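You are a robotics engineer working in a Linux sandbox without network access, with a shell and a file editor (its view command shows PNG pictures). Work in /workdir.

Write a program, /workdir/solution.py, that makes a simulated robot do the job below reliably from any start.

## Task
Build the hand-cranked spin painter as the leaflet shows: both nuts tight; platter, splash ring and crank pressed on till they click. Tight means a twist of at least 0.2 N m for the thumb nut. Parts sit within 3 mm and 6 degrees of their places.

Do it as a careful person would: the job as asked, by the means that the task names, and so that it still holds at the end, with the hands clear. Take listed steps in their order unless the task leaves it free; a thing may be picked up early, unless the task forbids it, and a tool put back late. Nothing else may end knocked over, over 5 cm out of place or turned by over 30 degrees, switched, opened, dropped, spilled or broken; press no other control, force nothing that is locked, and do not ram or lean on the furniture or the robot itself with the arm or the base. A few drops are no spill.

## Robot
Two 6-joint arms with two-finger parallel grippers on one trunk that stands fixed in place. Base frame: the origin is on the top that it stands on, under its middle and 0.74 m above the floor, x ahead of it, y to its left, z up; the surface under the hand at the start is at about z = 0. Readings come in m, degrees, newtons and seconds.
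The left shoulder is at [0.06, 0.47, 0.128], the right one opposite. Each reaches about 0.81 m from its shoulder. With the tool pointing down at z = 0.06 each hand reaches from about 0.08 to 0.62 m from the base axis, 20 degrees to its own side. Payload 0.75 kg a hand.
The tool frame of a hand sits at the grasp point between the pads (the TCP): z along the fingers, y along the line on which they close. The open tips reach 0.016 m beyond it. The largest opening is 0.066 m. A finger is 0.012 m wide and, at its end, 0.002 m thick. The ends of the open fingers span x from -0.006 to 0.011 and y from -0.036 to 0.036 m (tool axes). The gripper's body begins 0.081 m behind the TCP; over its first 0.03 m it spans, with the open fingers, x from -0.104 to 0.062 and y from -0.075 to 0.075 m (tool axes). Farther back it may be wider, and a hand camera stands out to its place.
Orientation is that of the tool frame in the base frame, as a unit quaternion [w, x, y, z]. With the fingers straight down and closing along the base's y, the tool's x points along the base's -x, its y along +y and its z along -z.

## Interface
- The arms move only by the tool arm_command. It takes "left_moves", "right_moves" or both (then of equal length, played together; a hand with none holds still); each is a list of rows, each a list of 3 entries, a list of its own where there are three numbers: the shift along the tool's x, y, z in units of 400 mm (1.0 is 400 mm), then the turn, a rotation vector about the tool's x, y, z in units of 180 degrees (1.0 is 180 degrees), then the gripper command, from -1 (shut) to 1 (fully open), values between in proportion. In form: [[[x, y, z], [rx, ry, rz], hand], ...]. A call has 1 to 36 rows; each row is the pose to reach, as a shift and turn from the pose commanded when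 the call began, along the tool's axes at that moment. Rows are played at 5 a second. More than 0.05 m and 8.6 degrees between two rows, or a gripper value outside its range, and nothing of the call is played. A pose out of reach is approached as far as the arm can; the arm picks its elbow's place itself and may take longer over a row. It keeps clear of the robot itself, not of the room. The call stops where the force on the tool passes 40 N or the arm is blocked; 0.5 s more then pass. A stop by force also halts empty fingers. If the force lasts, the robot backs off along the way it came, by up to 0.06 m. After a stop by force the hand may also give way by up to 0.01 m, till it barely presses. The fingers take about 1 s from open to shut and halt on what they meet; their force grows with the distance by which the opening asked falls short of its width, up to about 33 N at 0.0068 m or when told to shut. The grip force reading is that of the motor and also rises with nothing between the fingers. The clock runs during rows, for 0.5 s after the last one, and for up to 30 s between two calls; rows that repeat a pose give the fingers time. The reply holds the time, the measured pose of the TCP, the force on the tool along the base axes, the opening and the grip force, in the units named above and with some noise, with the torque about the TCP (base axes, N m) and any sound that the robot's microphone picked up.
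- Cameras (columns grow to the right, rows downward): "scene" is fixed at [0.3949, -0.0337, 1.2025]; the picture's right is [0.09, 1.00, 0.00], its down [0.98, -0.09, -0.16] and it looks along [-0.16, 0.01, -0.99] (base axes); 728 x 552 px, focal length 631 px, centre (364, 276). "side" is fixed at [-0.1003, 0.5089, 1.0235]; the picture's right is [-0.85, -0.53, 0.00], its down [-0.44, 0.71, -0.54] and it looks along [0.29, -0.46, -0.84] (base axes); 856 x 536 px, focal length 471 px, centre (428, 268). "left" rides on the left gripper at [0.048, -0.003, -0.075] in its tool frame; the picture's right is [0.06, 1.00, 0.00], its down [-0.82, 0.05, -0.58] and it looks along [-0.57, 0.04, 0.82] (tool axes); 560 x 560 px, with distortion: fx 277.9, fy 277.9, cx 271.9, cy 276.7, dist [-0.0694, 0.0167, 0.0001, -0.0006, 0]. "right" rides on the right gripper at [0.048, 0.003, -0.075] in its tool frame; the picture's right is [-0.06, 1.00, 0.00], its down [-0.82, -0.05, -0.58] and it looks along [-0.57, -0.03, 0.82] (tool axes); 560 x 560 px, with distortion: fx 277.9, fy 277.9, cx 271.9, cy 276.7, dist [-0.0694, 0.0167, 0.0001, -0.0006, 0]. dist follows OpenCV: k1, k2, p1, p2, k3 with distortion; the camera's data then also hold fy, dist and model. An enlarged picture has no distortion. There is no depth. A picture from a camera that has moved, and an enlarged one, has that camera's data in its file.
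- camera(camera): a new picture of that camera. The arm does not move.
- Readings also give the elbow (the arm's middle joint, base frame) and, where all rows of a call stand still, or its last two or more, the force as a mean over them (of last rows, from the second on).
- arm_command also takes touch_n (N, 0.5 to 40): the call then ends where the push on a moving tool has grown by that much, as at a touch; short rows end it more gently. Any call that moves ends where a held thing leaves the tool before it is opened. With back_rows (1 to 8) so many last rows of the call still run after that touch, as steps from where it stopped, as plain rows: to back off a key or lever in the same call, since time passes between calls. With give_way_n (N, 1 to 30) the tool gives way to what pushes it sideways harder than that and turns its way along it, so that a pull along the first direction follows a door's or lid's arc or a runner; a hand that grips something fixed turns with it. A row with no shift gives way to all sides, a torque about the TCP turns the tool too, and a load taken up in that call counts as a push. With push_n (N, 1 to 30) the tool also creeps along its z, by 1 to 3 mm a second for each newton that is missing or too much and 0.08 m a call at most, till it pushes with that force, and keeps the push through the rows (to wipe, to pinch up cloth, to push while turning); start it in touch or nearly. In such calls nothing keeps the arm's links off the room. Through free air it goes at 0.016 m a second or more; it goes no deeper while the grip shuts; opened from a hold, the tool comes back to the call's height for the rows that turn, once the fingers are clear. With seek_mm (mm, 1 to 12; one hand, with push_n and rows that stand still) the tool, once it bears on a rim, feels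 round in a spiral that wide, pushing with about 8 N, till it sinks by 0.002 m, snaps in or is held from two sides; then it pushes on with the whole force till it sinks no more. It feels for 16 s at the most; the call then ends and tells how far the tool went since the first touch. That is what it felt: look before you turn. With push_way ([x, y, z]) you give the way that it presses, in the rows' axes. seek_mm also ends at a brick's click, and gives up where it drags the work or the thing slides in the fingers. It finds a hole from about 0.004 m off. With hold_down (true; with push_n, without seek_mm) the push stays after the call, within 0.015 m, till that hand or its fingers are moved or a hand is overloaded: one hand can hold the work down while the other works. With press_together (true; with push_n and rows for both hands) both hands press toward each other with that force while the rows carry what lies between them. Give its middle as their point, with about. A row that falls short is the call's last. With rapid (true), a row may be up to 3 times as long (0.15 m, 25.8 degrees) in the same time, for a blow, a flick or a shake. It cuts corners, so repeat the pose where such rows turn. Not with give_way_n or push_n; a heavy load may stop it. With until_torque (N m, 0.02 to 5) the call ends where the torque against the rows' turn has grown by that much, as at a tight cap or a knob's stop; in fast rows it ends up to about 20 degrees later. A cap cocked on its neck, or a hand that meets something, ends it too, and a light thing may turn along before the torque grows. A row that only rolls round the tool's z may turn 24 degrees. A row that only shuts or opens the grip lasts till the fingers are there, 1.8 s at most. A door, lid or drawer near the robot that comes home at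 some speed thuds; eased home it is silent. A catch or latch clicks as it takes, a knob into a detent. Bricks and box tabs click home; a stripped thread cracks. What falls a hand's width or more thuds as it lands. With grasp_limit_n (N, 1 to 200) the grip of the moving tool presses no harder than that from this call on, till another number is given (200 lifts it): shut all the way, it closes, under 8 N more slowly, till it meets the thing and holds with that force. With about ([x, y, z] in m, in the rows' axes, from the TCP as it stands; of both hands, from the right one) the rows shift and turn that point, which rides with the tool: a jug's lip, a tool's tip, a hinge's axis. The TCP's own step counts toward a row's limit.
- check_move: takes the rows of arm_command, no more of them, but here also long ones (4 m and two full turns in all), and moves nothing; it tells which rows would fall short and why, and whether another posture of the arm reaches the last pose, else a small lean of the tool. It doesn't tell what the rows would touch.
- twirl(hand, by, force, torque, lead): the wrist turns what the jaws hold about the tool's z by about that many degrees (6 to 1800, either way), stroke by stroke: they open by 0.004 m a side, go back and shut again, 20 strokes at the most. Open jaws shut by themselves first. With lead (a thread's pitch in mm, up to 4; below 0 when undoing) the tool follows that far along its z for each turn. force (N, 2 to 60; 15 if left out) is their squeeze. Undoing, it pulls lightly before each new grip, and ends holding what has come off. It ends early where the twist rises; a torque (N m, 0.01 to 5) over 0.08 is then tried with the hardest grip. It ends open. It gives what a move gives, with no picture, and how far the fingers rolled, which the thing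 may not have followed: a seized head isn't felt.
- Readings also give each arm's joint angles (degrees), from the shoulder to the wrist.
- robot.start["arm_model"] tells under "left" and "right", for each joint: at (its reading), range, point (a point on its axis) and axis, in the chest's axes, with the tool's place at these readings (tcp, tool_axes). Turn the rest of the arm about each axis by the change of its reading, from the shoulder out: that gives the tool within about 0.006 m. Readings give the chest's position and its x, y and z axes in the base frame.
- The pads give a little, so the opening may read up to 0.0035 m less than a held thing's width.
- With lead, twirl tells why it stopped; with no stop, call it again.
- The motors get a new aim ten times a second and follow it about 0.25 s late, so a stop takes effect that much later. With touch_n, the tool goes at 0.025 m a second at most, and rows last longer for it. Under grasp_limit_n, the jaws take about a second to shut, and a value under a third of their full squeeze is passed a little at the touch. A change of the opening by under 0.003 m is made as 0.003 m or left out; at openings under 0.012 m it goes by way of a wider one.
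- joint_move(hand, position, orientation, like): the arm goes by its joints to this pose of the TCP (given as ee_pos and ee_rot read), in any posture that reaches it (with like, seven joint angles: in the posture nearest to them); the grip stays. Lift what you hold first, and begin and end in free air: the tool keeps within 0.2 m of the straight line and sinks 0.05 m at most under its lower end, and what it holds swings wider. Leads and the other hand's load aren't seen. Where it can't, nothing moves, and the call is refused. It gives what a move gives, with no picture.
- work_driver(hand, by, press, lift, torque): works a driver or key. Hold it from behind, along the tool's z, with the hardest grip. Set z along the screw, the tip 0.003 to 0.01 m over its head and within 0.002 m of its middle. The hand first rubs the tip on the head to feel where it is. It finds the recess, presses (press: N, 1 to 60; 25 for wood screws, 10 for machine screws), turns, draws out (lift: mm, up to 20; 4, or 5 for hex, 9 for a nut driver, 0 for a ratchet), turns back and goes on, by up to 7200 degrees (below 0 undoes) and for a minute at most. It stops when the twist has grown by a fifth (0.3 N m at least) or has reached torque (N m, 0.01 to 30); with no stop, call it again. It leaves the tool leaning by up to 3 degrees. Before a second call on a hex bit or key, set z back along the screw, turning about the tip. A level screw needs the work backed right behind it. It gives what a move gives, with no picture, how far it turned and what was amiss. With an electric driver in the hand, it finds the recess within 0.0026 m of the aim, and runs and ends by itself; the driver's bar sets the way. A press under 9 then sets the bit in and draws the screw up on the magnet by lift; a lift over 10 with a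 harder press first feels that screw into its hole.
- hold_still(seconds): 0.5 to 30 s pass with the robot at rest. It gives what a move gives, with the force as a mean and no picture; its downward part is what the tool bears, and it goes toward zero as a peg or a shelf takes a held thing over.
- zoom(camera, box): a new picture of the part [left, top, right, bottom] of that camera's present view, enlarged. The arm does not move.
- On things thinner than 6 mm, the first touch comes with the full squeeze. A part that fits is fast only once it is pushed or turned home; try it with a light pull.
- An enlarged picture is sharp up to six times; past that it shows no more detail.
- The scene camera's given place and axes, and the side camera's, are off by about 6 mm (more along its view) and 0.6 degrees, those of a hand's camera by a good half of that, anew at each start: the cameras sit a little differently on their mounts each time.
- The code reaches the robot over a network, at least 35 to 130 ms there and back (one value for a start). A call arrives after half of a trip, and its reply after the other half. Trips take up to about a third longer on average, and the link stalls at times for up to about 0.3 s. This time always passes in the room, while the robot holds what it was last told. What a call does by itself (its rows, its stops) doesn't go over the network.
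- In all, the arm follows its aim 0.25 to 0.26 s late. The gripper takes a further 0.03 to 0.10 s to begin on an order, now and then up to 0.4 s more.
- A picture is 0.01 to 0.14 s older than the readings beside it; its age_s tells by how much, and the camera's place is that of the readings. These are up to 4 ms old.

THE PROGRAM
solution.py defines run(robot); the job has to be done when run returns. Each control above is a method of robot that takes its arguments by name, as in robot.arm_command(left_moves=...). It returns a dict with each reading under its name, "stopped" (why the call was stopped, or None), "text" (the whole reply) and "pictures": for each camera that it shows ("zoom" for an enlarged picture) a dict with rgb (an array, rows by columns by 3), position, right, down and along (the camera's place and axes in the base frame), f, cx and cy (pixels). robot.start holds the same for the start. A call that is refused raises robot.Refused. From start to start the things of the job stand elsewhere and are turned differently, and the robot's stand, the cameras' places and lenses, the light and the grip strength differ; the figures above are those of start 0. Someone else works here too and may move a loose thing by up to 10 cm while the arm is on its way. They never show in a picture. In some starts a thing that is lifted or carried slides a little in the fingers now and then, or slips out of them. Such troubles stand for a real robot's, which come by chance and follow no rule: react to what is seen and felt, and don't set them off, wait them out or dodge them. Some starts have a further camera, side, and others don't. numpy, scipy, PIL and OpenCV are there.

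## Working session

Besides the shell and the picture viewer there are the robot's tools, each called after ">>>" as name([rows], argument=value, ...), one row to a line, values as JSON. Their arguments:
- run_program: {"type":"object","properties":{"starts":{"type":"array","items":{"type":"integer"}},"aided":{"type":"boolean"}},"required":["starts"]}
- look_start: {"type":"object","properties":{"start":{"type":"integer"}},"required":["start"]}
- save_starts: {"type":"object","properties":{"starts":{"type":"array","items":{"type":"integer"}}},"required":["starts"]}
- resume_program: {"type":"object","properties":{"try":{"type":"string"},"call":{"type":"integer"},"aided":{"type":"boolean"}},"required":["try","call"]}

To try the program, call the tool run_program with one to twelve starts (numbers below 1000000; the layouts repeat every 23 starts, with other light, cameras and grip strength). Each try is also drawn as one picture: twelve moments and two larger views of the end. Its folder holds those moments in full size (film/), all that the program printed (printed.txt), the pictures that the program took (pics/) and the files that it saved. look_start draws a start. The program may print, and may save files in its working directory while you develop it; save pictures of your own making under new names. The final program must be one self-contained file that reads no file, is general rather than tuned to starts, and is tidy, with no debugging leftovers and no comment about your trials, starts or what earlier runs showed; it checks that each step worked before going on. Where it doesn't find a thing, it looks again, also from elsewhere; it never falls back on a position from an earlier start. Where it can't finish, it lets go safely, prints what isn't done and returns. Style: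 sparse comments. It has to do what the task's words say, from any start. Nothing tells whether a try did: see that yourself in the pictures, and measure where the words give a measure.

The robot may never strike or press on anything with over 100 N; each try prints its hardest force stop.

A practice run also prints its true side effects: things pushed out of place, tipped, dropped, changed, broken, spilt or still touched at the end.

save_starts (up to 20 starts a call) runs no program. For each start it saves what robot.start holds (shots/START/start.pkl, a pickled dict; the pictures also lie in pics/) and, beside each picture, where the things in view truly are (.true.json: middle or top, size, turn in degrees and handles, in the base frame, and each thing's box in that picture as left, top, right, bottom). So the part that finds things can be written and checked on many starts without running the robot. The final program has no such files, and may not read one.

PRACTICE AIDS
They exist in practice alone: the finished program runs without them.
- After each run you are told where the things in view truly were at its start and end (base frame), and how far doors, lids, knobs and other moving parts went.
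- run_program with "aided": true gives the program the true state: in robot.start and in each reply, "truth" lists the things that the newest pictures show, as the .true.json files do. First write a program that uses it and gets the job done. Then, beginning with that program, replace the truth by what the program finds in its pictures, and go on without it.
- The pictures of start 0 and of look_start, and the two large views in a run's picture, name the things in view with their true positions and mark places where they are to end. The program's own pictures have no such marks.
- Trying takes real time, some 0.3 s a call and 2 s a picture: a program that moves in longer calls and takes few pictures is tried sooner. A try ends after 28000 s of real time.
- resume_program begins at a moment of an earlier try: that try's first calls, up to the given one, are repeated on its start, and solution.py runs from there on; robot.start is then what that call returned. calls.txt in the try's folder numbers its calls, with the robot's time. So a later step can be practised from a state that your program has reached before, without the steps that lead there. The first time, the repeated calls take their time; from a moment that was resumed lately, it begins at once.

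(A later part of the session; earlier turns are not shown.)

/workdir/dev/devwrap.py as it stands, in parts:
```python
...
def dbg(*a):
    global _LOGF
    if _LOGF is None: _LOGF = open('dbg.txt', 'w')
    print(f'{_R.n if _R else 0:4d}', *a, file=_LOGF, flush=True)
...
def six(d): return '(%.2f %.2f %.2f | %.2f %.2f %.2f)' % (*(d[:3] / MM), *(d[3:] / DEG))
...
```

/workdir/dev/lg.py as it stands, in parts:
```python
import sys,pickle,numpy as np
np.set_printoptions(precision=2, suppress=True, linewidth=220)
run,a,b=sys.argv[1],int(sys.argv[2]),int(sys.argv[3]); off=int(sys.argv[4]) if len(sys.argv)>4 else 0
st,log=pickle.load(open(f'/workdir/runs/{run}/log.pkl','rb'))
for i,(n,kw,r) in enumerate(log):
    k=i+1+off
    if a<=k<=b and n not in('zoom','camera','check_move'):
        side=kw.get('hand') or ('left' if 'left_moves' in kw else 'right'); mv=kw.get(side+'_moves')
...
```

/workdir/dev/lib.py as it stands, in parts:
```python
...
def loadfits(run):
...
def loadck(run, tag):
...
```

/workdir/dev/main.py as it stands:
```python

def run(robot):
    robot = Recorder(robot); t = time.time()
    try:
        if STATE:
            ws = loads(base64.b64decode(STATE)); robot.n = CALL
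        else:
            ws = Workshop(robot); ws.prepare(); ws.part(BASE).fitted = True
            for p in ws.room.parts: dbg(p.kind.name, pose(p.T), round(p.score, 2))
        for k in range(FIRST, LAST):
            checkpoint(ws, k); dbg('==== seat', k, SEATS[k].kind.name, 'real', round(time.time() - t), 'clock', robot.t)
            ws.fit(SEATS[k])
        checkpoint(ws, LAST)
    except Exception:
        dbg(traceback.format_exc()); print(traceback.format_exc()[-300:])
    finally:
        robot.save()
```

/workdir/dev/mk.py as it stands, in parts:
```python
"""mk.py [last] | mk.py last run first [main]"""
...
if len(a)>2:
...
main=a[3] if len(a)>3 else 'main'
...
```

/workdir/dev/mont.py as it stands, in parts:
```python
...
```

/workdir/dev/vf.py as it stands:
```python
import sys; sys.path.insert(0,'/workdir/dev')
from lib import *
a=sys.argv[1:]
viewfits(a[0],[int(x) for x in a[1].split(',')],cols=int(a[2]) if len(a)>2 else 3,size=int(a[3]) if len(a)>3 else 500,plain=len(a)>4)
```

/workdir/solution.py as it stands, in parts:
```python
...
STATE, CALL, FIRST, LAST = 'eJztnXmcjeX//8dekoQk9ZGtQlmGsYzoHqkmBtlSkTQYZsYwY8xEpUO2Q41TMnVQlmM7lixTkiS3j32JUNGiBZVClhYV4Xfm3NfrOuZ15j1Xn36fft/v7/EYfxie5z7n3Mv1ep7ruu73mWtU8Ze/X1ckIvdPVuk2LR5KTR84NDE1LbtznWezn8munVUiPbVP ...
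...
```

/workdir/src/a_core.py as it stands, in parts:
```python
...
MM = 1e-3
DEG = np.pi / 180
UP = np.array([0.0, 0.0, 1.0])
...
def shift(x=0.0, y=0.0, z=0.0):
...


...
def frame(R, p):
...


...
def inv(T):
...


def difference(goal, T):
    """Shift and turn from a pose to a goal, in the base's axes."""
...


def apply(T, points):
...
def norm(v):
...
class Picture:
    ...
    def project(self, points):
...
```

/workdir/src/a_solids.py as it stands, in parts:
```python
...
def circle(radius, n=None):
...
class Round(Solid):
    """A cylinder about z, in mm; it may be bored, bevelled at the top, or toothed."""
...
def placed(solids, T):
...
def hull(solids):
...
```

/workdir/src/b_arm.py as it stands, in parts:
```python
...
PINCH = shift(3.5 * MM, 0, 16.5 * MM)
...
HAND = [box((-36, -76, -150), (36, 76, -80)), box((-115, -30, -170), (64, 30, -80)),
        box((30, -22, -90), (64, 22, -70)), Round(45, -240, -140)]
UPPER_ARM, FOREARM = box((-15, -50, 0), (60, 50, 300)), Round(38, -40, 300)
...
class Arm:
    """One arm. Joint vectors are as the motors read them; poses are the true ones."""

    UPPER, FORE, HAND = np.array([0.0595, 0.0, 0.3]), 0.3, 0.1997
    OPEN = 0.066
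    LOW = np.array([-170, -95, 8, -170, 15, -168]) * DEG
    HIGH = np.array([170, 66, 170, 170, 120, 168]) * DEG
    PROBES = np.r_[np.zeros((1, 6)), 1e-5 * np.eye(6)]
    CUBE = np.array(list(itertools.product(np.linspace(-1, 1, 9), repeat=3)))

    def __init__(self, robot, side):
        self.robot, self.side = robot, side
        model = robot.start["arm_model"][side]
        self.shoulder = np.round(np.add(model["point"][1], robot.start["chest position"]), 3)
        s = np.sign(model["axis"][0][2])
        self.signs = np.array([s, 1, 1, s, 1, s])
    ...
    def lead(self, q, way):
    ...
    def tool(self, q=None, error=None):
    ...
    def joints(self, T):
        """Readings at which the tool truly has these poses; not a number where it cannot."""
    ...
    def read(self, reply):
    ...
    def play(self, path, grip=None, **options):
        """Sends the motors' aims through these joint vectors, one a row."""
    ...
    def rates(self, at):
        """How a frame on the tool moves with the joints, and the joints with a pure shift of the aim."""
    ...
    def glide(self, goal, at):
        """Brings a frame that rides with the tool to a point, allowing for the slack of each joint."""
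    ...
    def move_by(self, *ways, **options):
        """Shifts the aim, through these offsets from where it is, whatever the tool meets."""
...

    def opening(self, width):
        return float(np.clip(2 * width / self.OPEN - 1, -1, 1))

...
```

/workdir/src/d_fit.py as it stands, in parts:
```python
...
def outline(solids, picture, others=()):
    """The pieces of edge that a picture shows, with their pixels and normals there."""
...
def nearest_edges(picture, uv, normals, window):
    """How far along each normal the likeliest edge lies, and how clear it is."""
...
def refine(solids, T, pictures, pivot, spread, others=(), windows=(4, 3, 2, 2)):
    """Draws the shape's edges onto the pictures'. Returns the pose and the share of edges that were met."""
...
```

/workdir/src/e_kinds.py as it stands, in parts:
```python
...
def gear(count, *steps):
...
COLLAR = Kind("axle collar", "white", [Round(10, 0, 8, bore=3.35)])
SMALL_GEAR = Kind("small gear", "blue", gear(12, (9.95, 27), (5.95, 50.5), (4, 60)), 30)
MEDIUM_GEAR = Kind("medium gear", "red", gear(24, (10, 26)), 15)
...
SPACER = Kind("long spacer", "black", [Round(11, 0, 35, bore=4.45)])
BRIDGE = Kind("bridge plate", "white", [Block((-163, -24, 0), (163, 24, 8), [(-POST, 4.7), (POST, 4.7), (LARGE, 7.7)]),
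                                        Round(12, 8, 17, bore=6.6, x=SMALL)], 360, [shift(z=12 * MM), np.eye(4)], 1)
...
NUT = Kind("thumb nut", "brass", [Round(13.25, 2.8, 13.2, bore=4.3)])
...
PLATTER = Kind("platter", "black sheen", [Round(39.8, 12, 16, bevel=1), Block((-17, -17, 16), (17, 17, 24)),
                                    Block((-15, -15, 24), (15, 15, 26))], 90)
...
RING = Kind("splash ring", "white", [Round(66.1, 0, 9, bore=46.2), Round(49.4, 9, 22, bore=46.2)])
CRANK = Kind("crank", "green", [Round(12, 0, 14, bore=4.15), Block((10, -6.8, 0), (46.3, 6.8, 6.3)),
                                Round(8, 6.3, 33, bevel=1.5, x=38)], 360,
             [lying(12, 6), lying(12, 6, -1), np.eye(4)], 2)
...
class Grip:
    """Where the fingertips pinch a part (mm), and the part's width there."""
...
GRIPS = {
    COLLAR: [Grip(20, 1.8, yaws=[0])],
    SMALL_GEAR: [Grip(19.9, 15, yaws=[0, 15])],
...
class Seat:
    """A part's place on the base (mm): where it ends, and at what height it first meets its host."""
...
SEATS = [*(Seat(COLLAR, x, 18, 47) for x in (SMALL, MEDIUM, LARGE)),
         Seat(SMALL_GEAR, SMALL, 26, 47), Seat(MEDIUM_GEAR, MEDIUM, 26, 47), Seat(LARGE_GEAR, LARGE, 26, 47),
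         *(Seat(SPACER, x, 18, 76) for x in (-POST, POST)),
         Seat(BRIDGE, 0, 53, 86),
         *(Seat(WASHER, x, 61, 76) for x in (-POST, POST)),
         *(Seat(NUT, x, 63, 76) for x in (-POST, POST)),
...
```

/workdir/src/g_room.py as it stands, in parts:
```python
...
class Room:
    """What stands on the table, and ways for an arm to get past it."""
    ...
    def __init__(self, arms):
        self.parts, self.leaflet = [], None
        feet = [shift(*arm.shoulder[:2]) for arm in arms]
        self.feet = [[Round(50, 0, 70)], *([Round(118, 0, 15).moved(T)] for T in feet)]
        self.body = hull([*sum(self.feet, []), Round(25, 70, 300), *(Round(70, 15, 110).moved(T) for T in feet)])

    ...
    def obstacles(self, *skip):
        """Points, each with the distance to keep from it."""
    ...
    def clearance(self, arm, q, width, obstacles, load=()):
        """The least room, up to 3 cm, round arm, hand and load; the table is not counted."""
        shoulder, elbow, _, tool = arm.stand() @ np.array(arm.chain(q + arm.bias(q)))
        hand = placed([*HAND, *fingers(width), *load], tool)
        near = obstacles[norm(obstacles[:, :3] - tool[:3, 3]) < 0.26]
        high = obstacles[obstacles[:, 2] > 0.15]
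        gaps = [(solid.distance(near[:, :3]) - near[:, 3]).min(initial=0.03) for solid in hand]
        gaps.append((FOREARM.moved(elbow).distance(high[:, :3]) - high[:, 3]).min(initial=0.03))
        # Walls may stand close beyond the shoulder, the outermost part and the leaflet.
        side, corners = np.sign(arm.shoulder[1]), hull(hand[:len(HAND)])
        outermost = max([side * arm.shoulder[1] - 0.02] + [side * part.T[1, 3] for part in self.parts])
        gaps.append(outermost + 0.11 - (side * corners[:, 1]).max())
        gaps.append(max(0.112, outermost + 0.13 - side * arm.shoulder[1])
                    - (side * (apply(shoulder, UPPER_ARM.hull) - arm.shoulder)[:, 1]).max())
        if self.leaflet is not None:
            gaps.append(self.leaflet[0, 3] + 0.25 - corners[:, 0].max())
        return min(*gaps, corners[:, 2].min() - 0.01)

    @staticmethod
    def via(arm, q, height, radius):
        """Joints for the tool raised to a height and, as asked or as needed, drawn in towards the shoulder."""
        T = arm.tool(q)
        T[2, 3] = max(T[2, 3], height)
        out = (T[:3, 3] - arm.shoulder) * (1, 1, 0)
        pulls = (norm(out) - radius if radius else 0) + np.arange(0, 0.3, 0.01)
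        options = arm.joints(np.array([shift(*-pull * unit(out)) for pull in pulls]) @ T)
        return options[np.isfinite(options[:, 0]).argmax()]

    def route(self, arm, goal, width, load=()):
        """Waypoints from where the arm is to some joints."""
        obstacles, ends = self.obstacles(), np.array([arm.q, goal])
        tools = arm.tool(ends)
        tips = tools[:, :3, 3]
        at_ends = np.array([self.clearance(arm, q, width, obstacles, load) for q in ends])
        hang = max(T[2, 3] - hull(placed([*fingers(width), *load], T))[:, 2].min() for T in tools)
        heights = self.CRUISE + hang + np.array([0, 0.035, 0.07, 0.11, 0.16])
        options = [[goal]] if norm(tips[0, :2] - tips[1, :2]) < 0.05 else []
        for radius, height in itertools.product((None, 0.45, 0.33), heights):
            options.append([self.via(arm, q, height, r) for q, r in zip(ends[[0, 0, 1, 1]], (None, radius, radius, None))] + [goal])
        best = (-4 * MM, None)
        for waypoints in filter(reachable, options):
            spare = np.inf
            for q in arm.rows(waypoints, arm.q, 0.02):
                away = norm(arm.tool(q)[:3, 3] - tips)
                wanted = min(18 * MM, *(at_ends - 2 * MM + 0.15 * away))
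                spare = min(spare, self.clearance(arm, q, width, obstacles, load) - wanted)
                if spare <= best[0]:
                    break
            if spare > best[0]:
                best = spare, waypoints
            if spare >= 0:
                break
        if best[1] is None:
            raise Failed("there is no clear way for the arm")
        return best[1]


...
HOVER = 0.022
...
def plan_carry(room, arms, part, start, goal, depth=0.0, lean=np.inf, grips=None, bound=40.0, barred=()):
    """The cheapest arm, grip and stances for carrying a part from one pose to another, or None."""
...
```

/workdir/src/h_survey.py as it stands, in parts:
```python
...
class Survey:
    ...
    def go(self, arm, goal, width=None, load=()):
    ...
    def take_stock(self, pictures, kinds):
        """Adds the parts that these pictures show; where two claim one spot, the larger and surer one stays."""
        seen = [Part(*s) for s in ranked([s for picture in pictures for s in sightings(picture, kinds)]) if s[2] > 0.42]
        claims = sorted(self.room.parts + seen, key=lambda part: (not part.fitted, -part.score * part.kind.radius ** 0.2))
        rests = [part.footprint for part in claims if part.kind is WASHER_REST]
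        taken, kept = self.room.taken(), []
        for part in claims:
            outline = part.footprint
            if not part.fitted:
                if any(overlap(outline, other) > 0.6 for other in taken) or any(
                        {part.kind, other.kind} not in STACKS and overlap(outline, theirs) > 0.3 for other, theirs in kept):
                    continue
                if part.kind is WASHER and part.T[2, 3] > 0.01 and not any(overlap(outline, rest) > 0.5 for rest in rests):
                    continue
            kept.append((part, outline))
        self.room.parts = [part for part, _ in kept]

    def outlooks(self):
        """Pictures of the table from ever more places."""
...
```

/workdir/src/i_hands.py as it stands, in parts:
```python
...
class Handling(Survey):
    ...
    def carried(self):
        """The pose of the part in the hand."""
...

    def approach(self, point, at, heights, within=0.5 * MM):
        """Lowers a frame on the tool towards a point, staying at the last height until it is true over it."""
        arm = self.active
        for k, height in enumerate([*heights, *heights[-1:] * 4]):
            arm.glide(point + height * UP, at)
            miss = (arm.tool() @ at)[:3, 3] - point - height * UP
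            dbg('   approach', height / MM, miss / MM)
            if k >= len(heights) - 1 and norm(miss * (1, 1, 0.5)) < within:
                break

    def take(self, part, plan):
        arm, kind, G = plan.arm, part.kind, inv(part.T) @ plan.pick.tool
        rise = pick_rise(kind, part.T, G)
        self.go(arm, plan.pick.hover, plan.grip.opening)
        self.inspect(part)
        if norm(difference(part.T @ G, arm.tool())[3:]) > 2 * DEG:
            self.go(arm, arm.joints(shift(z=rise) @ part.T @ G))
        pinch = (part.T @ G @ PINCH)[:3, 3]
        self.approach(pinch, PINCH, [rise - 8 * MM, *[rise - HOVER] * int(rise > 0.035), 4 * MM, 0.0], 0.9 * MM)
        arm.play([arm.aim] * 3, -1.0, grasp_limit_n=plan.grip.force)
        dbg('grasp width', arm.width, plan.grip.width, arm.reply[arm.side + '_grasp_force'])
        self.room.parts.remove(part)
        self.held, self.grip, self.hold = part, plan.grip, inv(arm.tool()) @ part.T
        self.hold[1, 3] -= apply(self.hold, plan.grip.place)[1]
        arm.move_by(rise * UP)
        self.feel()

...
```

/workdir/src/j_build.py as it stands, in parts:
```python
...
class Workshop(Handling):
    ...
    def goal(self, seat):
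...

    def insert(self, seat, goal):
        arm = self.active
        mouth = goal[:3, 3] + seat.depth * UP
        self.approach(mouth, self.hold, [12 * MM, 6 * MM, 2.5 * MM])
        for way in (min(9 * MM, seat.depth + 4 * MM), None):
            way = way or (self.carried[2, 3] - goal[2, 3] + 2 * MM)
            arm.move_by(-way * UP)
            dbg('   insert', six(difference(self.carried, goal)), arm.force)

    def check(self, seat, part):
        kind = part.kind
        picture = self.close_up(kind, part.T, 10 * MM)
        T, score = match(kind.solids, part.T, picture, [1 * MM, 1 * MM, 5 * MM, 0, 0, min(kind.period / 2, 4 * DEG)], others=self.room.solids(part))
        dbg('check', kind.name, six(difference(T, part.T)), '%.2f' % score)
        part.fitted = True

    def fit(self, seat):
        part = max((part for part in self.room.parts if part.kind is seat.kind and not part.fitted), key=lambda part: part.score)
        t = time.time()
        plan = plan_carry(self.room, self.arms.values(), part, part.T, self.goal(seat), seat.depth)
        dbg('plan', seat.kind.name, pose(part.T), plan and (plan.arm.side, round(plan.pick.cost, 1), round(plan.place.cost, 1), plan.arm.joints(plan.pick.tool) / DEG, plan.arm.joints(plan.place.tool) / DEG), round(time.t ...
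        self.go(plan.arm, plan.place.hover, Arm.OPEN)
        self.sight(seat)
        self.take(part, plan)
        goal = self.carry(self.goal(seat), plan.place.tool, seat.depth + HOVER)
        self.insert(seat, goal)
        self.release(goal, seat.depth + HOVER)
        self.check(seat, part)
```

```bash
cd /workdir && python - <<'E'
s=open('src/g_room.py').read()
s=s.replace('''        for radius, height in itertools.product((None, 0.45, 0.33), heights):
            options.append([self.via(arm, q, height, r) for q, r in zip(ends[[0, 0, 1, 1]], (None, radius, radius, None))] + [goal])
''','''        for steep, radius, height in itertools.product((1, 0.3, 0), (None, 0.45, 0.33), heights):
            over = [self.via(arm, q, z + steep * (height - z), None) for q, z in zip(ends, tips[:, 2])]
            options.append([over[0], *(self.via(arm, q, height, radius) for q in ends), over[1], goal])
''')
open('src/g_room.py','w').write(s)
s=open('src/b_arm.py').read()
s=s.replace('''    PROBES =''','''    STIFFNESS = np.array([55, 265, 240, 65, 70, 10])
    PROBES =''')
s=s.replace('''    def opening(self''','''    def bear(self, q, at, force):
        """Aims at which the joints stand at q while a frame on the tool pushes with this force."""
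        give = self.rates(at)[0][:3].T @ force / self.STIFFNESS
        return self.lead(q, np.where(abs(give) > 0.1 * DEG, give, 0)) + give

    def opening(self''')
open('src/b_arm.py','w').write(s)
s=open('src/e_kinds.py').read()
s=s.replace("COLLAR: [Grip(20, 1.8,","COLLAR: [Grip(20, 2.8,").replace("Seat(BRIDGE, 0, 53, 86)","Seat(BRIDGE, 0, 53, 77)")
open('src/e_kinds.py','w').write(s)
s=open('src/i_hands.py').read()
a=s.index("    def approach("); b=s.index("    def take(")
s=s[:a]+'''    def approach(self, point, at, within=0.6 * MM):
        """Lowers a frame on the tool to a point in ever shorter steps, and again if it arrives off to one side."""
        arm = self.active
        for attempt in range(3):
            if attempt:
                arm.move_by(12 * MM * UP)
            for _ in range(14):
                height = (arm.tool() @ at)[2, 3] - point[2]
                if height < 0.8 * MM:
                    break
                arm.glide(point + max(0.0, height - np.clip(0.4 * height, 2.2 * MM, 20 * MM)) * UP, at)
                dbg('   approach', ((arm.tool() @ at)[:3, 3] - point) / MM, arm.force)
            if norm((arm.tool() @ at)[:2, 3] - point[:2]) < within:
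                break

    def lower(self, point, step, force=4.0):
        """Lowers the held part to a point, or until it bears on something. Returns how far short it stayed."""
        arm, free = self.active, np.clip(self.active.force[2], -1, 2)
        for _ in range(int(abs(self.carried[2, 3] - point[2]) / step) + 5):
            height = self.carried[2, 3] - point[2]
            if height < 0.6 * MM or arm.force[2] > free + force:
                break
            arm.glide(point + max(0.0, height - step) * UP, self.hold)
            dbg('   lower', (self.carried[:3, 3] - point) / MM, arm.force)
        return self.carried[2, 3] - point[2]

'''+s[b:]
s=s.replace("        self.approach(pinch, PINCH, [rise - 8 * MM, *[rise - HOVER] * int(rise > 0.035), 4 * MM, 0.0], 0.9 * MM)\n","        self.approach(pinch, PINCH, 1.5 * MM)\n")
open('src/i_hands.py','w').write(s)
s=open('src/j_build.py').read()
a=s.index("    def insert("); b=s.index("    def check(")
s=s[:a]+'''    def insert(self, seat, goal):
        arm = self.active
        mouth = goal[:3, 3] + seat.depth * UP
        self.approach(mouth + 2 * MM * UP, self.hold)
        short = self.lower(mouth - min(5 * MM, seat.depth) * UP, 2.5 * MM)
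        dbg('entered', short / MM, six(difference(self.carried, goal)))
        if seat.kind is NUT:
            return self.screw()
        if seat.kind in PRESSED:
            return self.press(goal @ inv(self.hold), self.hold)
        short = self.lower(goal[:3, 3] + (MM - min(0, self.grip.place[2] - 2 * MM)) * UP, 8 * MM)
        dbg('lowered', short / MM, six(difference(self.carried, goal)))

    def screw(self):
        arm = self.active
        for k in range(5):
            arm.read(self.robot.twirl(hand=arm.side, by=1800, force=15, torque=0.3, lead=1.25))
            dbg('twirled', (arm.tool() @ self.hold)[:3, 3] / MM, arm.q / DEG, arm.width, arm.force, {k: v for k, v in arm.reply.items() if not k.startswith(('left', 'right', 'chest', 'text'))})
            if arm.reply['stopped']:
                break
        arm.aim, arm.adrift = arm.q.copy(), True

    def press(self, tool, at):
        arm = self.active
        for force in (6, 10, 14, 18, 22, 26, 30, 34, 37):
            T = arm.tool()
            q = arm.joints(frame(tool[:3, :3], (T @ at)[:3, 3] - tool[:3, :3] @ at[:3, 3]))
            reply = arm.play(np.linspace(arm.aim, arm.bear(q, at, -force * UP), 4)[1:])
            dbg('   press', force, six(difference(arm.tool() @ at, tool @ at)), arm.force, [k for k in reply if not k.startswith(('left', 'right', 'chest'))])
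            if reply['stopped'] or 'click' in reply['text']:
                break
        arm.play(np.linspace(arm.aim, arm.lead(arm.q, 0), 5)[1:])
        dbg('   relieved', six(difference(arm.tool() @ at, tool @ at)), arm.force)

'''+s[b:]
s=s.replace("        self.go(plan.arm, plan.place.hover, Arm.OPEN)","        self.go(plan.arm, plan.place.hover, plan.grip.opening)")
open('src/j_build.py','w').write(s)
open('src/e_kinds.py','a').write("PRESSED = {PLATTER, RING, CRANK}\n")
E
python dev/mk.py 9 018_start1 0
```

```text
resume 018_start1 call 69
```

>>> resume_program(try="018_start1", call=69)

```text
start 1: the program ran to its end; ended at 411 s after 260 calls; force stops 0; side effects: spin spacer1 is still touched; picture: runs/022_start1/film.png
truly, at the start (base frame, m): spinner base middle [0.304, 0.041, 0.038], turned -91.0 degrees; axle collar middle [0.163, -0.239, 0.004], turned 23.0 degrees; axle collar middle [0.256, -0.245, 0.004], turned -104.0 degrees; axle collar middle [0.105, -0.321, 0.004], turned 96.0 degrees; large gear middle [0.373, -0.226, 0.026], turned -90.0 degrees; medium gear middle [0.446, -0.415, 0.013], turned 97.0 degrees; small gear middle [0.221, -0.163, 0.03], turned 21.0 degrees; bridge plate middle [0.411, 0.012, 0.02], turned -89.0 degrees; long spacer middle [0.126, -0.062, 0.018], turned 134.0 degrees; washer middle [0.492, 0.01, 0.014], turned -86.0 degrees; long spacer middle [0.28, -0.475, 0.018], turned 134.0 degrees; washer middle [0.496, -0.041, 0.014], turned -86.0 degrees; splash tub middle [0.272, 0.311, 0.028], turned -90.0 degrees; small blank canvas middle [0.142, 0.104, 0.009], turned 60.0 degrees; thumb nut middle [0.48, 0.084, 0.007], turned -100.0 degrees; thumb nut middle [0.162, 0.036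, 0.007], turned -52.0 degrees
truly, at the end (base frame, m): spinner base middle [0.303, 0.039, 0.038], turned -91.0 degrees; axle collar middle [0.303, 0.052, 0.022], turned 112.0 degrees; axle collar middle [0.303, 0.097, 0.022], turned -88.0 degrees; axle collar middle [0.302, -0.028, 0.022], turned 81.0 degrees; large gear middle [0.302, -0.028, 0.052], turned -90.0 degrees; medium gear middle [0.303, 0.052, 0.039], turned 156.0 degrees; small gear middle [0.304, 0.098, 0.056], turned 0.0 degrees; bridge plate middle [0.411, 0.012, 0.02], turned -89.0 degrees; long spacer middle [0.304, 0.184, 0.036], turned 172.0 degrees; washer middle [0.492, 0.01, 0.014], turned -86.0 degrees; long spacer middle [0.274, -0.474, 0.048], turned 134.0 degrees; washer middle [0.496, -0.041, 0.014], turned -86.0 degrees; splash tub middle [0.272, 0.311, 0.028], turned -90.0 degrees; small blank canvas middle [0.142, 0.104, 0.009], turned 60.0 degrees; thumb nut middle [0.48, 0.084, 0.007], turned -100.0 degrees; thumb nut middle [0.162, 0.036, 0.007], turned -52.0 degrees
elf.room.route(arm, goal, max(arm.width, width or 0), load), grip)
                       ~~~~~~~~~~~~~~~^^^^^^^^^^^^^^^^^^^^^^^^^^^^^^^^^^^^^^^^^^^^^
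  File "solution.py", line 1068, in route
    raise Failed("there is no clear way for the arm")
<run_path>.Failed: there is no clear way for the arm
```

```bash
cd /workdir && grep -v '  approach\|  lower \|  carry\|fit .* \(feel\|inspect\|check\)' runs/022*/dbg.txt | sed 's/np.float64//g; s/array//g' | cut -c1-200
```

```text
  69 ==== seat 0 axle collar real 0 clock 0
  69 plan axle collar [256.5 -246.0 0.0 | 0.0 tilt 0.0] ('right', (1.8), (1.8), ([ 49.34,  -6.32, 144.53,  -3.64,  22.16,  13.3 ]), ([65.14, 45.86, 57.39,  4.72, 57.26, -6.16])) 0.0
  71       fit 0 sight pic 1 (-0.74 0.31 0.00 | 0.00 0.00 -0.09) 0.77
  72       fit 1 sight pic 2 (-0.01 0.06 0.00 | 0.00 0.00 0.00) 0.87
  74 inspect axle collar [256.7 -245.7 0.0 | 0.0 tilt 0.0] 0.84
  80 grasp width 0.0184 0.02 19.6
  82 feel axle collar (-0.93 -0.89 -0.18 | -0.02 -0.23 0.01) 0.80 width 0.0184
  84 feel axle collar (0.06 0.15 -0.03 | 0.07 0.07 -0.03) 0.83 width 0.0184
  92 entered -0.2473744706492989 (0.97 0.42 23.75 | -0.57 0.40 0.33)
  96 lowered 0.3919938128124252 (0.21 -0.33 1.39 | -0.38 0.07 0.26)
  99 check axle collar (-0.14 -0.52 0.31 | 0.00 0.00 0.00) 0.83
  99 ==== seat 1 axle collar real 25 clock 144.5
  99 plan axle collar [163.9 -239.6 0.0 | 0.0 tilt 0.0] ('right', (0.0), (0.6), ([ 65.41,  -3.16, 138.21,   1.02,  45.31,  -4.68]), ([ 64.83,  53.93,  40.1 ,   1.21,  86.23, -95.08])) 0.0
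 101       fit 6 sight pic 7 (0.15 0.07 0.00 | 0.00 0.00 0.04) 0.74
 102       fit 7 sight pic 8 (-0.03 0.08 0.00 | 0.00 0.00 0.00) 0.82
 104 inspect axle collar [164.3 -239.5 0.0 | 0.0 tilt 0.0] 0.87
 111 grasp width 0.0187 0.02 19.4
 113 feel axle collar (-0.53 -0.86 -0.27 | 0.21 -0.54 -0.00) 0.84 width 0.0187
 115 feel axle collar (-0.01 0.00 -0.00 | -0.06 0.12 0.00) 0.78 width 0.0187
 131 entered 4.187054563226121 (0.22 0.59 28.19 | 0.87 -0.86 -0.08)
 135 lowered -0.7344263902560981 (-0.52 -1.01 0.27 | 1.39 -0.88 0.23)
 138 check axle collar (-0.25 -0.52 -4.77 | 0.00 0.00 0.00) 0.09
 138 ==== seat 2 axle collar real 57 clock 188.7
 138 plan axle collar [106.0 -322.3 0.0 | 0.0 tilt 0.0] ('right', (0.4), (0.4), ([ 72.82, -13.42, 150.05,   0.71,  53.81,   2.95]), ([60.57, 44.83, 57.88,  1.54, 87.53,  5.65])) 0.1
 140       fit 12 sight pic 13 (-1.02 -2.47 0.00 | 0.00 0.00 0.08) 0.63
 141       fit 13 sight pic 14 (-0.02 -0.21 0.00 | 0.00 0.00 0.00) 0.81
 143 inspect axle collar [106.4 -322.2 0.0 | 0.0 tilt 0.0] 0.85
 150 grasp width 0.0176 0.02 19.3
 152 feel axle collar (-0.84 -0.85 -0.16 | 0.19 -0.22 0.03) 0.78 width 0.0176
 154 feel axle collar (0.07 0.01 -0.05 | -0.04 0.24 -0.01) 0.79 width 0.0176
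 163 entered 0.15596576785678606 (0.29 0.15 24.16 | 0.44 -0.04 -0.17)
 166 lowered 0.14954248579618357 (0.09 0.19 1.15 | 0.67 -0.19 -0.28)
 169 check axle collar (-0.87 -0.32 0.84 | 0.00 0.00 0.00) 0.84
 169 ==== seat 3 small gear real 89 clock 227.1
 169 plan small gear [221.4 -163.8 0.0 | -9.2 tilt 0.0] ('right', (1.8), (1.9), ([ 64.66,  -0.07, 133.83,  -9.85,  27.61,  27.59]), ([ 70.6 ,  48.42,  48.75, -12.95,  68.53,  49.08])) 0.1
 171       fit 18 sight pic 19 (-0.63 0.07 0.00 | 0.00 0.00 -0.33) 0.75
 172       fit 19 sight pic 20 (0.20 0.18 0.00 | 0.00 0.00 0.00) 0.83
 174 inspect small gear [221.3 -164.1 0.0 | -9.3 tilt 0.0] 0.59
 182 grasp width 0.0187 0.019899999999999998 19.1
 184 feel small gear (-1.46 -0.76 2.37 | -0.10 0.33 0.31) 0.47 width 0.0187
 186 feel small gear (0.77 0.17 -1.79 | -0.08 -0.46 0.08) 0.45 width 0.0187
 205 entered -0.9449764508511482 (-0.23 -0.14 15.06 | 1.20 -0.35 0.54)
 207 lowered 0.09722073631771022 (-0.13 0.52 1.10 | 1.76 -0.70 0.76)
 210 check small gear (0.25 0.26 -0.52 | 0.00 0.00 -0.04) 0.53
 210 ==== seat 4 medium gear real 126 clock 271.2
 210 plan medium gear [447.2 -415.6 0.0 | 6.6 tilt 0.0] ('right', (0.4), (0.6), ([  7.39,  11.29, 115.92,   1.36,  42.85,   5.42]), ([64.42, 42.34, 58.55,  1.51, 69.37,  2.19])) 0.1
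 212       fit 24 sight pic 25 (-0.02 -0.36 0.00 | 0.00 0.00 -0.04) 0.64
 213       fit 25 sight pic 26 (0.16 0.17 0.00 | 0.00 0.00 0.00) 0.81
 214       fit 26 sight pic 27 (-0.25 -0.15 0.00 | 0.00 0.00 1.68) 0.54
 216 inspect medium gear [447.0 -415.2 0.0 | 6.7 tilt 0.0] 0.81
 222 grasp width 0.0191 0.02 33.0
 224 feel medium gear (-0.43 -0.83 0.31 | -0.03 -0.95 -0.09) 0.80 width 0.0191
 226 feel medium gear (-0.04 0.02 -0.07 | -0.02 -0.25 -0.00) 0.79 width 0.0191
 240 entered 0.36150724931945794 (1.01 0.12 16.36 | -0.08 0.13 0.47)
 243 lowered -0.34709837725272613 (0.47 0.20 0.65 | 0.46 -0.11 0.52)
 246 check medium gear (-0.24 -0.52 0.01 | 0.00 0.00 0.56) 0.85
 246 ==== seat 5 large gear real 165 clock 312.0
 246 plan large gear [373.8 -226.9 0.0 | 0.4 tilt 0.0] ('right', (0.0), (0.1), ([ 37.24,  17.84, 105.52,   1.35,  56.78,  -3.54]), ([60.64, 34.39, 72.45,  1.22, 73.41, 20.57])) 0.1
 248       fit 31 sight pic 32 (0.19 -0.06 0.00 | 0.00 0.00 0.26) 0.69
 249       fit 32 sight pic 33 (-0.04 -0.25 0.00 | 0.00 0.00 -0.00) 0.73
 250       fit 33 sight pic 34 (-0.21 -0.15 0.00 | 0.00 0.00 0.32) 0.82
 252 inspect large gear [374.0 -226.7 0.0 | 0.4 tilt 0.0] 0.77
 260 grasp width 0.0234 0.024 33.2
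 262 feel large gear (-0.61 -0.84 0.06 | 0.09 -0.90 -0.05) 0.77 width 0.0234
 264 feel large gear (0.02 -0.01 -0.14 | 0.02 -0.12 -0.01) 0.78 width 0.0234
 272 entered -1.6081809189150489 (0.24 -0.08 14.39 | -0.04 0.27 0.57)
 274 lowered 0.062497012062016216 (0.28 -0.16 1.06 | 0.06 0.20 0.44)
 277 check large gear (-0.13 0.13 -0.01 | 0.00 0.00 0.45) 0.83
 277 ==== seat 6 long spacer real 197 clock 345.2
 277 plan long spacer [126.4 -63.3 0.0 | 0.0 tilt 0.0] ('left', (0.0), (0.0), ([-82.24,  42.2 ,  61.79,  -3.07,  74.62,   4.65]), ([-48.57,  11.64, 109.53,  -3.12,  57.51,  -6.05])) 0.0
 280       fit 38 sight pic 39 (-0.12 -0.22 0.00 | 0.00 0.00 0.02) 0.69
 281       fit 39 sight pic 40 (-0.06 0.22 0.00 | 0.00 0.00 -0.00) 0.71
 283 inspect long spacer [126.3 -63.3 0.0 | 0.0 tilt 0.0] 0.73
 291 grasp width 0.0212 0.022 19.0
 293 feel long spacer (1.31 -0.67 0.29 | 0.22 0.47 0.00) 0.85 width 0.0212
 295 feel long spacer (0.14 0.00 -0.10 | -0.04 0.01 -0.00) 0.85 width 0.0209
 304 entered 0.13864528014154165 (0.20 -0.26 53.14 | -0.78 -0.51 -0.21)
 311 lowered 0.4148066956450591 (-0.38 -0.81 1.41 | -1.17 -0.23 -0.60)
 314 check long spacer (0.03 0.22 0.19 | 0.00 0.00 0.00) 0.71
 314 ==== seat 7 long spacer real 240 clock 389.6
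 314 plan long spacer [280.4 -475.7 0.0 | 0.0 tilt 0.0] ('right', (0.0), (0.0), ([ -2.36, -11.78, 142.83,   1.81,  49.05,   2.  ]), ([55.84, 22.08, 93.62,  1.22, 64.53,  1.07])) 0.0
 317       fit 44 sight pic 45 (0.39 0.47 0.00 | 0.00 0.00 -0.01) 0.70
 318       fit 45 sight pic 46 (0.02 -0.19 0.00 | 0.00 0.00 -0.00) 0.78
 320 inspect long spacer [280.2 -475.5 0.0 | 0.0 tilt 0.0] 0.86
 327 grasp width 0.0212 0.022 18.8
 329 feel long spacer (-0.31 -0.89 0.36 | 0.00 -0.28 -0.00) 0.82 width 0.0212
 329 Traceback (most recent call last):
  File "solution.py", line 1590, in run
    ws.fit(SEATS[k])
    ~~~~~~^^^^^^^^^^
  File "solution.py", line 1506, in fit
    goal = self.carry(self.goal(seat), plan.place.tool, seat.depth + HOVER)
  File "solution.py", line 1391, in carry
    self.go(arm, arm.joints(shift(z=rise) @ goal @ inv(self.hold)), load=placed(kind.solids, self.hold))
    ~~~~~~~^^^^^^^^^^^^^^^^^^^^^^^^^^^^^^^^^^^^^^^^^^^^^^^^^^^^^^^^^^^^^^^^^^^^^^^^^^^^^^^^^^^^^^^^^^^^^
  File "solution.py", line 1152, in go
    reply = arm.travel(self.room.route(arm, goal, max(arm.width, width or 0), load), grip)
                       ~~~~~~~~~~~~~~~^^^^^^^^^^^^^^^^^^^^^^^^^^^^^^^^^^^^^^^^^^^^^
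  File "solution.py", line 1068, in route
    raise Failed("there is no clear way for the arm")
<run_path>.Failed: there is no clear way for the arm
```

```bash
cd /workdir && sed -i "s/        dbg(traceback.format_exc()); print(traceback.format_exc()\[-300:\])/        dbg(traceback.format_exc()); print(traceback.format_exc()[-120:]); checkpoint(ws, 'x')/" dev/main.py && awk '$1>=115 && $1<=137' runs/022_start1/dbg.txt | cut -c1-120 | grep -v fit; python dev/lg.py 022_start1 128 137 69; cat > dev/q3.py <<'E'
import sys; sys.path.insert(0,'/workdir/dev')
from lib import *
ws=loadck('022_start1',7); arm=ws.arms['right']; seat=SEATS[7]
part=[p for p in ws.room.parts if p.kind is SPACER and not p.fitted][0]
plan=plan_carry(ws.room,ws.arms.values(),part,part.T,ws.goal(seat),seat.depth)
ws.room.parts.remove(part); ob=ws.room.obstacles(); load=placed(SPACER.solids,inv(plan.pick.tool)@part.T)
arm.q=plan.pick.hover
for q in [plan.pick.hover,Room.via(arm,plan.pick.hover,0.14,None),Room.via(arm,plan.pick.hover,0.14,0.33),Room.via(arm,plan.place.hover,0.14,0.33),plan.place.hover]:
    print(q/DEG,arm.tool(q)[:3,3],ws.room.clearance(arm,q,0.022,ob,load))
print([ (p.kind.name,p.T[:2,3]) for p in ws.room.parts if p.T[1,3]<-0.3])
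E
python dev/q3.py; python dev/vf.py 022_start1 20,21,23,26 4 480
```

```text
 115 feel axle collar (-0.01 0.00 -0.00 | -0.06 0.12 0.00) 0.78 width 0.0187
 115    carry (-1.23 1.36 4.39 | 0.79 0.12 0.20)
 116    approach [ 0.36  0.08 16.35] [-2.9 -5.6 -1.2]
 117    approach [0.55 0.91 5.95] [ 5.3 11.2  0.4]
 118    approach [-0.52  0.53  1.27] [ 6.  11.7  0.3]
 119    approach [-0.81  0.35  0.37] [ 5.6 12.2  0.9]
 121    approach [-0.53  0.91  8.35] [ 4.8 10.   1.6]
 122    approach [-0.99 -0.17  3.46] [ 6.5 12.7  0.8]
 123    approach [-0.08 -0.08  1.34] [ 4.7 10.7  1. ]
 124    approach [ 0.11  0.31 -0.05] [ 4.6 12.3  0.9]
 125    lower [0.23 0.38 5.34] [ 4.9 11.9  0.5]
 126    lower [0.21 0.34 4.66] [ 5.7 12.7  0.4]
 127    lower [0.33 0.59 4.37] [ 5.5 12.3  1.6]
 128    lower [0.32 0.58 4.38] [ 6.6 14.3  2. ]
 129    lower [0.25 0.53 4.38] [ 5.6 12.9  3.6]
 130    lower [0.3  0.54 4.29] [ 5.  13.7  4. ]
 131    lower [0.22 0.59 4.19] [ 4.9 12.1  4.4]
 131 entered 4.187054563226121 (0.22 0.59 28.19 | 0.87 -0.86 -0.08)
 132    lower [-0.08  0.51 21.49] [3.9 7.6 2.6]
 133    lower [-0.44 -0.43 12.29] [3.7 8.9 2.2]
 134    lower [-0.53 -0.83  4.18] [1.3 5.9 2.2]
 135    lower [-0.52 -1.01 -0.73] [2.7 6.1 6.4]
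 135 lowered -0.7344263902560981 (-0.52 -1.01 0.27 | 1.39 -0.88 0.23)
128 arm_c r 1 [0.14 0.77 2.48] pos [301.9  52.9  62.9] q [ 65.   53.3  36.    0.4  90.7 -94.8] F [6.6, 14.3, 2.0] w 18.7 
129 arm_c r 1 [0.14 0.76 2.48] pos [301.8  52.8  62.9] q [ 65.   53.   36.7   0.4  90.2 -94.8] F [5.6, 12.9, 3.6] w 18.7 
130 arm_c r 1 [0.19 0.69 2.48] pos [301.8  52.7  62.8] q [ 65.   52.4  37.8   0.4  89.3 -94.8] F [5.0, 13.7, 4.0] w 18.7 
131 arm_c r 1 [0.15 0.71 2.48] pos [301.7  52.7  62.7] q [ 65.   52.2  38.3   0.4  88.9 -94.8] F [4.9, 12.1, 4.4] w 18.7 
132 arm_c r 1 [0.57 0.98 7.97] pos [301.4  52.4  57. ] q [ 65.   51.4  40.9   0.5  86.6 -94.8] F [3.9, 7.6, 2.6] w 18.7 
133 arm_c r 1 [1.68 0.88 7.96] pos [301.1  51.4  47.8] q [ 65.   51.4  42.6   0.5  85.  -95. ] F [3.7, 8.9, 2.2] w 18.7 
134 arm_c r 1 [ 0.38  0.38 10.59] pos [301.1  50.9  39.7] q [ 65.   51.4  44.2   0.6  83.4 -95.1] F [1.3, 5.9, 2.2] w 18.7 
135 arm_c r 1 [0.43 0.01 7.63] pos [301.1  50.6  34.8] q [ 64.9  51.4  45.1   0.6  82.3 -95.1] F [2.7, 6.1, 6.4] w 18.7 
136 arm_c r 2 [0. 0. 0.] pos [301.8  48.7  32. ] q [ 64.8  51.5  45.4   0.6  82.3 -95.3] F [-2.6, -5.5, 1.8] w 31.7 
137 arm_c r 9 [ -0.86  -1.95 -50.95] pos [301.5  48.2  77.8] q [ 64.8  51.5  36.8   0.6  91.7 -95.3] F [-4.3, -8.9, -0.8] w 32.0 
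[ -2.38 -17.09 138.98   1.79  58.21   2.01] [ 0.28 -0.48  0.07] 0.00833944841473877
[ -2.41 -23.19 130.04   1.78  73.23   2.01] [ 0.28 -0.48  0.14] 0.008339454823017678
[ -2.27  -3.02 110.57   1.78  72.52   2.15] [ 0.39 -0.48  0.14] 0.005658717838587735
[ 55.97  -3.02 110.78   1.25  72.49   1.13] [ 0.24 -0.2   0.14] 0.03
[55.92 17.18 85.04  1.26 78.    1.03] [ 0.3  -0.1   0.13] 0.022003893616094103
[('crank', array([ 0.49, -0.32]))]
```

View /workdir/v/f.png

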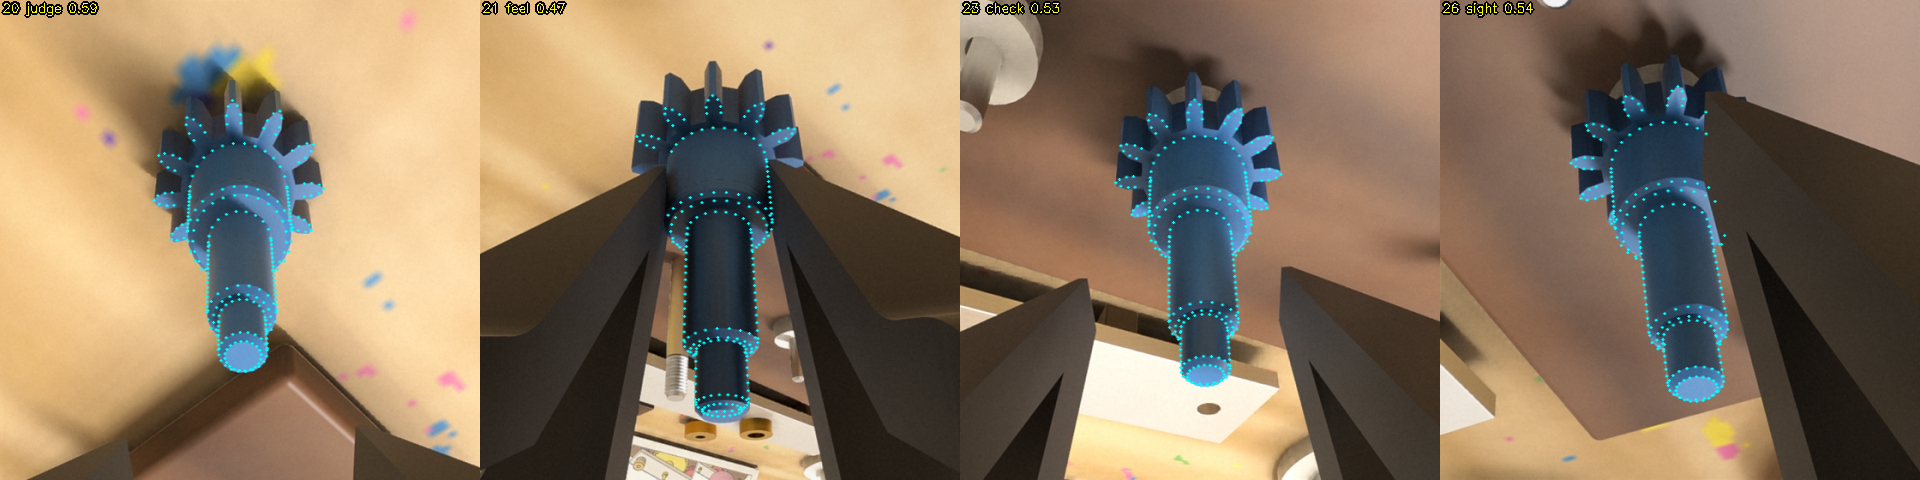

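```bash
cd /workdir && python dev/vf.py 022_start1 20,21,23 3 640 plain && cat > dev/tune.py <<'E'
import sys; sys.path.insert(0,'/workdir/dev')
from lib import *
def tune(make, p0, fits, steps=(0.8,0.4,0.2,0.1), rounds=2):
    Ts=[f['out'][0] for f in fits]
    def score(p, keep=False):
        sol=make(*p); tot=[]
        for i,f in enumerate(fits):
            pv=f['pivot'] if f['pivot'] is not None else shift(*Ts[i][:3,3]); sp=np.array(f['spread'],float)
            T,_=refine(sol,Ts[i],[f['picture']],pv,sp,f['others'],windows=(4,3,2))
            pts,nr=outline(placed(sol,T),f['picture'],f['others']); g,c=nearest_edges(f['picture'],f['picture'].project(pts),nr,3)
            tot.append((c*np.exp(-(g/1.2)**2)).mean())
            if keep: Ts[i]=T
        return np.mean(tot),tot
    p=list(p0); best=score(p,True)[0]; print('start',p,round(best,3))
    for st in steps:
        for _ in range(rounds):
            for k in range(len(p)):
                for sg in (1,-1):
                    q=list(p); q[k]=round(q[k]+sg*st,2)
                    try: s=score(q)[0]
                    except Exception: continue
                    if s>best+1e-3: best,p=s,q; score(p,True); break
    print('end',p,round(best,3),np.array(score(p)[1])); return p
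E
cat > dev/q4.py <<'E'
from tune import *
F=loadfits('022_start1')
def sg(r1,z1,r2,z2,r3,z3,b): return [Round(17.3,0,10,count=12),Round(r1,10,z1),Round(r2,z1,z2),Round(r3,z2,z3,bevel=b)]
tune(sg,[9.95,26,5.95,50,4,60,0.8],[F[i] for i in (20,21,22,23,26)],rounds=1)
def mg(r1,z1,b): return [Round(32.3,0,10,count=24),Round(r1,10,z1,bevel=max(b,0))]
ids=[i for i,f in enumerate(F) if len(f['solids'])==2 and getattr(f['solids'][0],'toothed',0)]; print(ids)
tune(mg,[10,26,0.4],[F[i] for i in ids],rounds=1)
def lg(r1,z1,r2,z2,r3,z3,b): return [Round(52.3,0,10,count=40),Round(r1,10,z1),Round(r2,z1,z2),Round(r3,z2,z3,bevel=b)]
ids=[i for i,f in enumerate(F) if len(f['solids'])==4 and getattr(f['solids'][0],'radius',0)>0.05]; print(ids)
tune(lg,[12,26,7,40,4,52,0.8],[F[i] for i in ids],rounds=1)
E
cd dev && time python q4.py
```

```text
start [9.95, 26, 5.95, 50, 4, 60, 0.8] 0.448
end [9.95, 24.9, 5.85, 48.9, 4, 59.9, 1.0] 0.537 [0.52 0.53 0.56 0.54 0.53]
[27, 28, 29, 30, 33]
start [10, 26, 0.4] 0.599
end [10, 25.0, 0.0] 0.713 [0.75 0.7  0.69 0.74 0.68]
[34, 35, 36, 37]
start [12, 26, 7, 40, 4, 52, 0.8] 0.648
end [12, 24.6, 7, 38.5, 4, 51.7, 1.0] 0.69 [0.7  0.65 0.67 0.74]
real	0m20.466s
user	0m18.974s
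sys	0m0.139s
```

View /workdir/v/f.png

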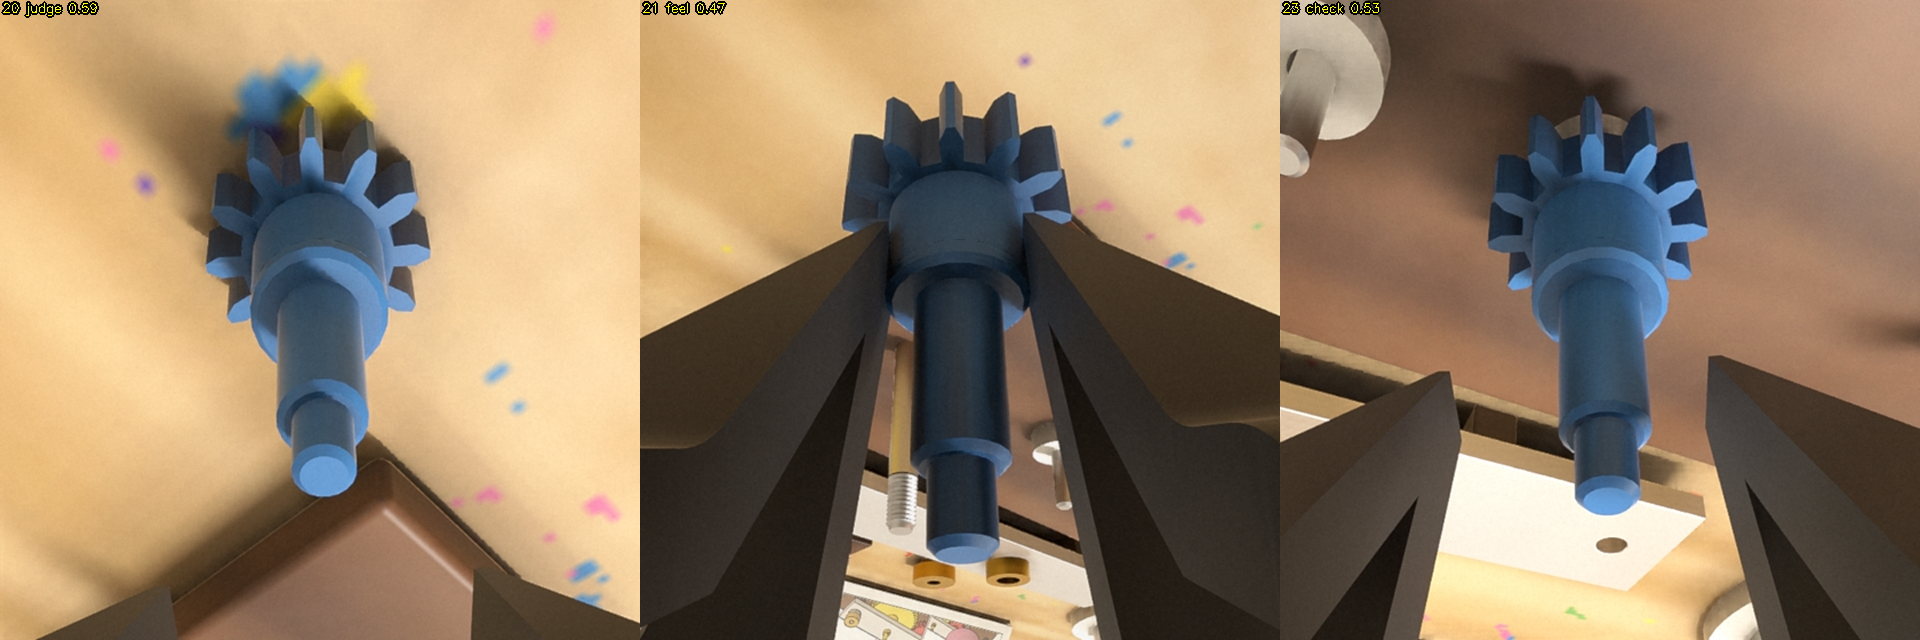

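```bash
cd /workdir && python - <<'E'
s=open('src/e_kinds.py').read()
s=s.replace("gear(12, (9.95, 27), (5.95, 50.5), (4, 60))","gear(12, (9.95, 26), (5.9, 50), (4, 60))")
open('src/e_kinds.py','w').write(s)
s=open('src/g_room.py').read()
a=s.index("        # Walls may stand"); b=s.index("    @staticmethod\n    def via")
s=s[:a]+'''        # Walls may stand close beyond the shoulder, the outermost part and the leaflet.
        side, corners = np.sign(arm.shoulder[1]), hull(hand[:len(HAND)])
        outermost = max(side * arm.shoulder[1] - 0.02, *(side * y for y in self.spread))
        walls = [outermost + 0.11 - (side * corners[:, 1]).max(),
                 max(0.112, outermost + 0.13 - side * arm.shoulder[1])
                 - (side * (apply(shoulder, UPPER_ARM.hull) - arm.shoulder)[:, 1]).max()]
        if self.leaflet is not None:
            walls.append(self.leaflet[0, 3] + 0.25 - corners[:, 0].max())
        return min(*gaps, max(min(walls), 4 * min(walls)), corners[:, 2].min() - 0.01)

'''+s[b:]
s=s.replace("self.parts, self.leaflet = [], None","self.parts, self.leaflet, self.spread = [], None, [0.0]")
open('src/g_room.py','w').write(s)
s=open('src/h_survey.py').read()
s=s.replace("        self.room.parts = [part for part, _ in kept]\n","        self.room.parts = [part for part, _ in kept]\n        self.room.spread += [part.T[1, 3] for part in self.room.parts if part.score > 0.75]\n")
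open('src/h_survey.py','w').write(s)
s=open('src/j_build.py').read()
s=s.replace('''        dbg('entered', short / MM, six(difference(self.carried, goal)))
''','''        dbg('entered', short / MM, six(difference(self.carried, goal)))
        for radius in (1.5 * MM, 3 * MM, 4.5 * MM):
            if short < 2 * MM or seat.kind in PRESSED | {NUT}:
                break
            arm.move_by(*np.c_[circle(radius, 8), np.zeros(9)], np.zeros(3))
            short = self.carried[2, 3] - (mouth[2] - min(5 * MM, seat.depth))
            dbg('wiggled', short / MM, six(difference(self.carried, goal)), arm.force)
''')
open('src/j_build.py','w').write(s)
s=open('dev/main.py').read()
s=s.replace("robot.n = CALL\n","robot.n = CALL\n            if not hasattr(ws.room, 'spread'): ws.room.spread = [-0.476, 0.46]\n")
open('dev/main.py','w').write(s)
E
cat > dev/s.sh <<'E'
#!/bin/bash
# s.sh run : short log
grep -v '  approach\|  lower \|  carry\|fit .* \(feel\|inspect\|check\|find_leaflet\)' /workdir/runs/$1*/dbg.txt | sed 's/np.float64//g; s/array//g' | cut -c1-${2:-210}
E
chmod +x dev/s.sh; python dev/mk.py 13 022_start1 7
```

```text
resume 022_start1 call 314
```

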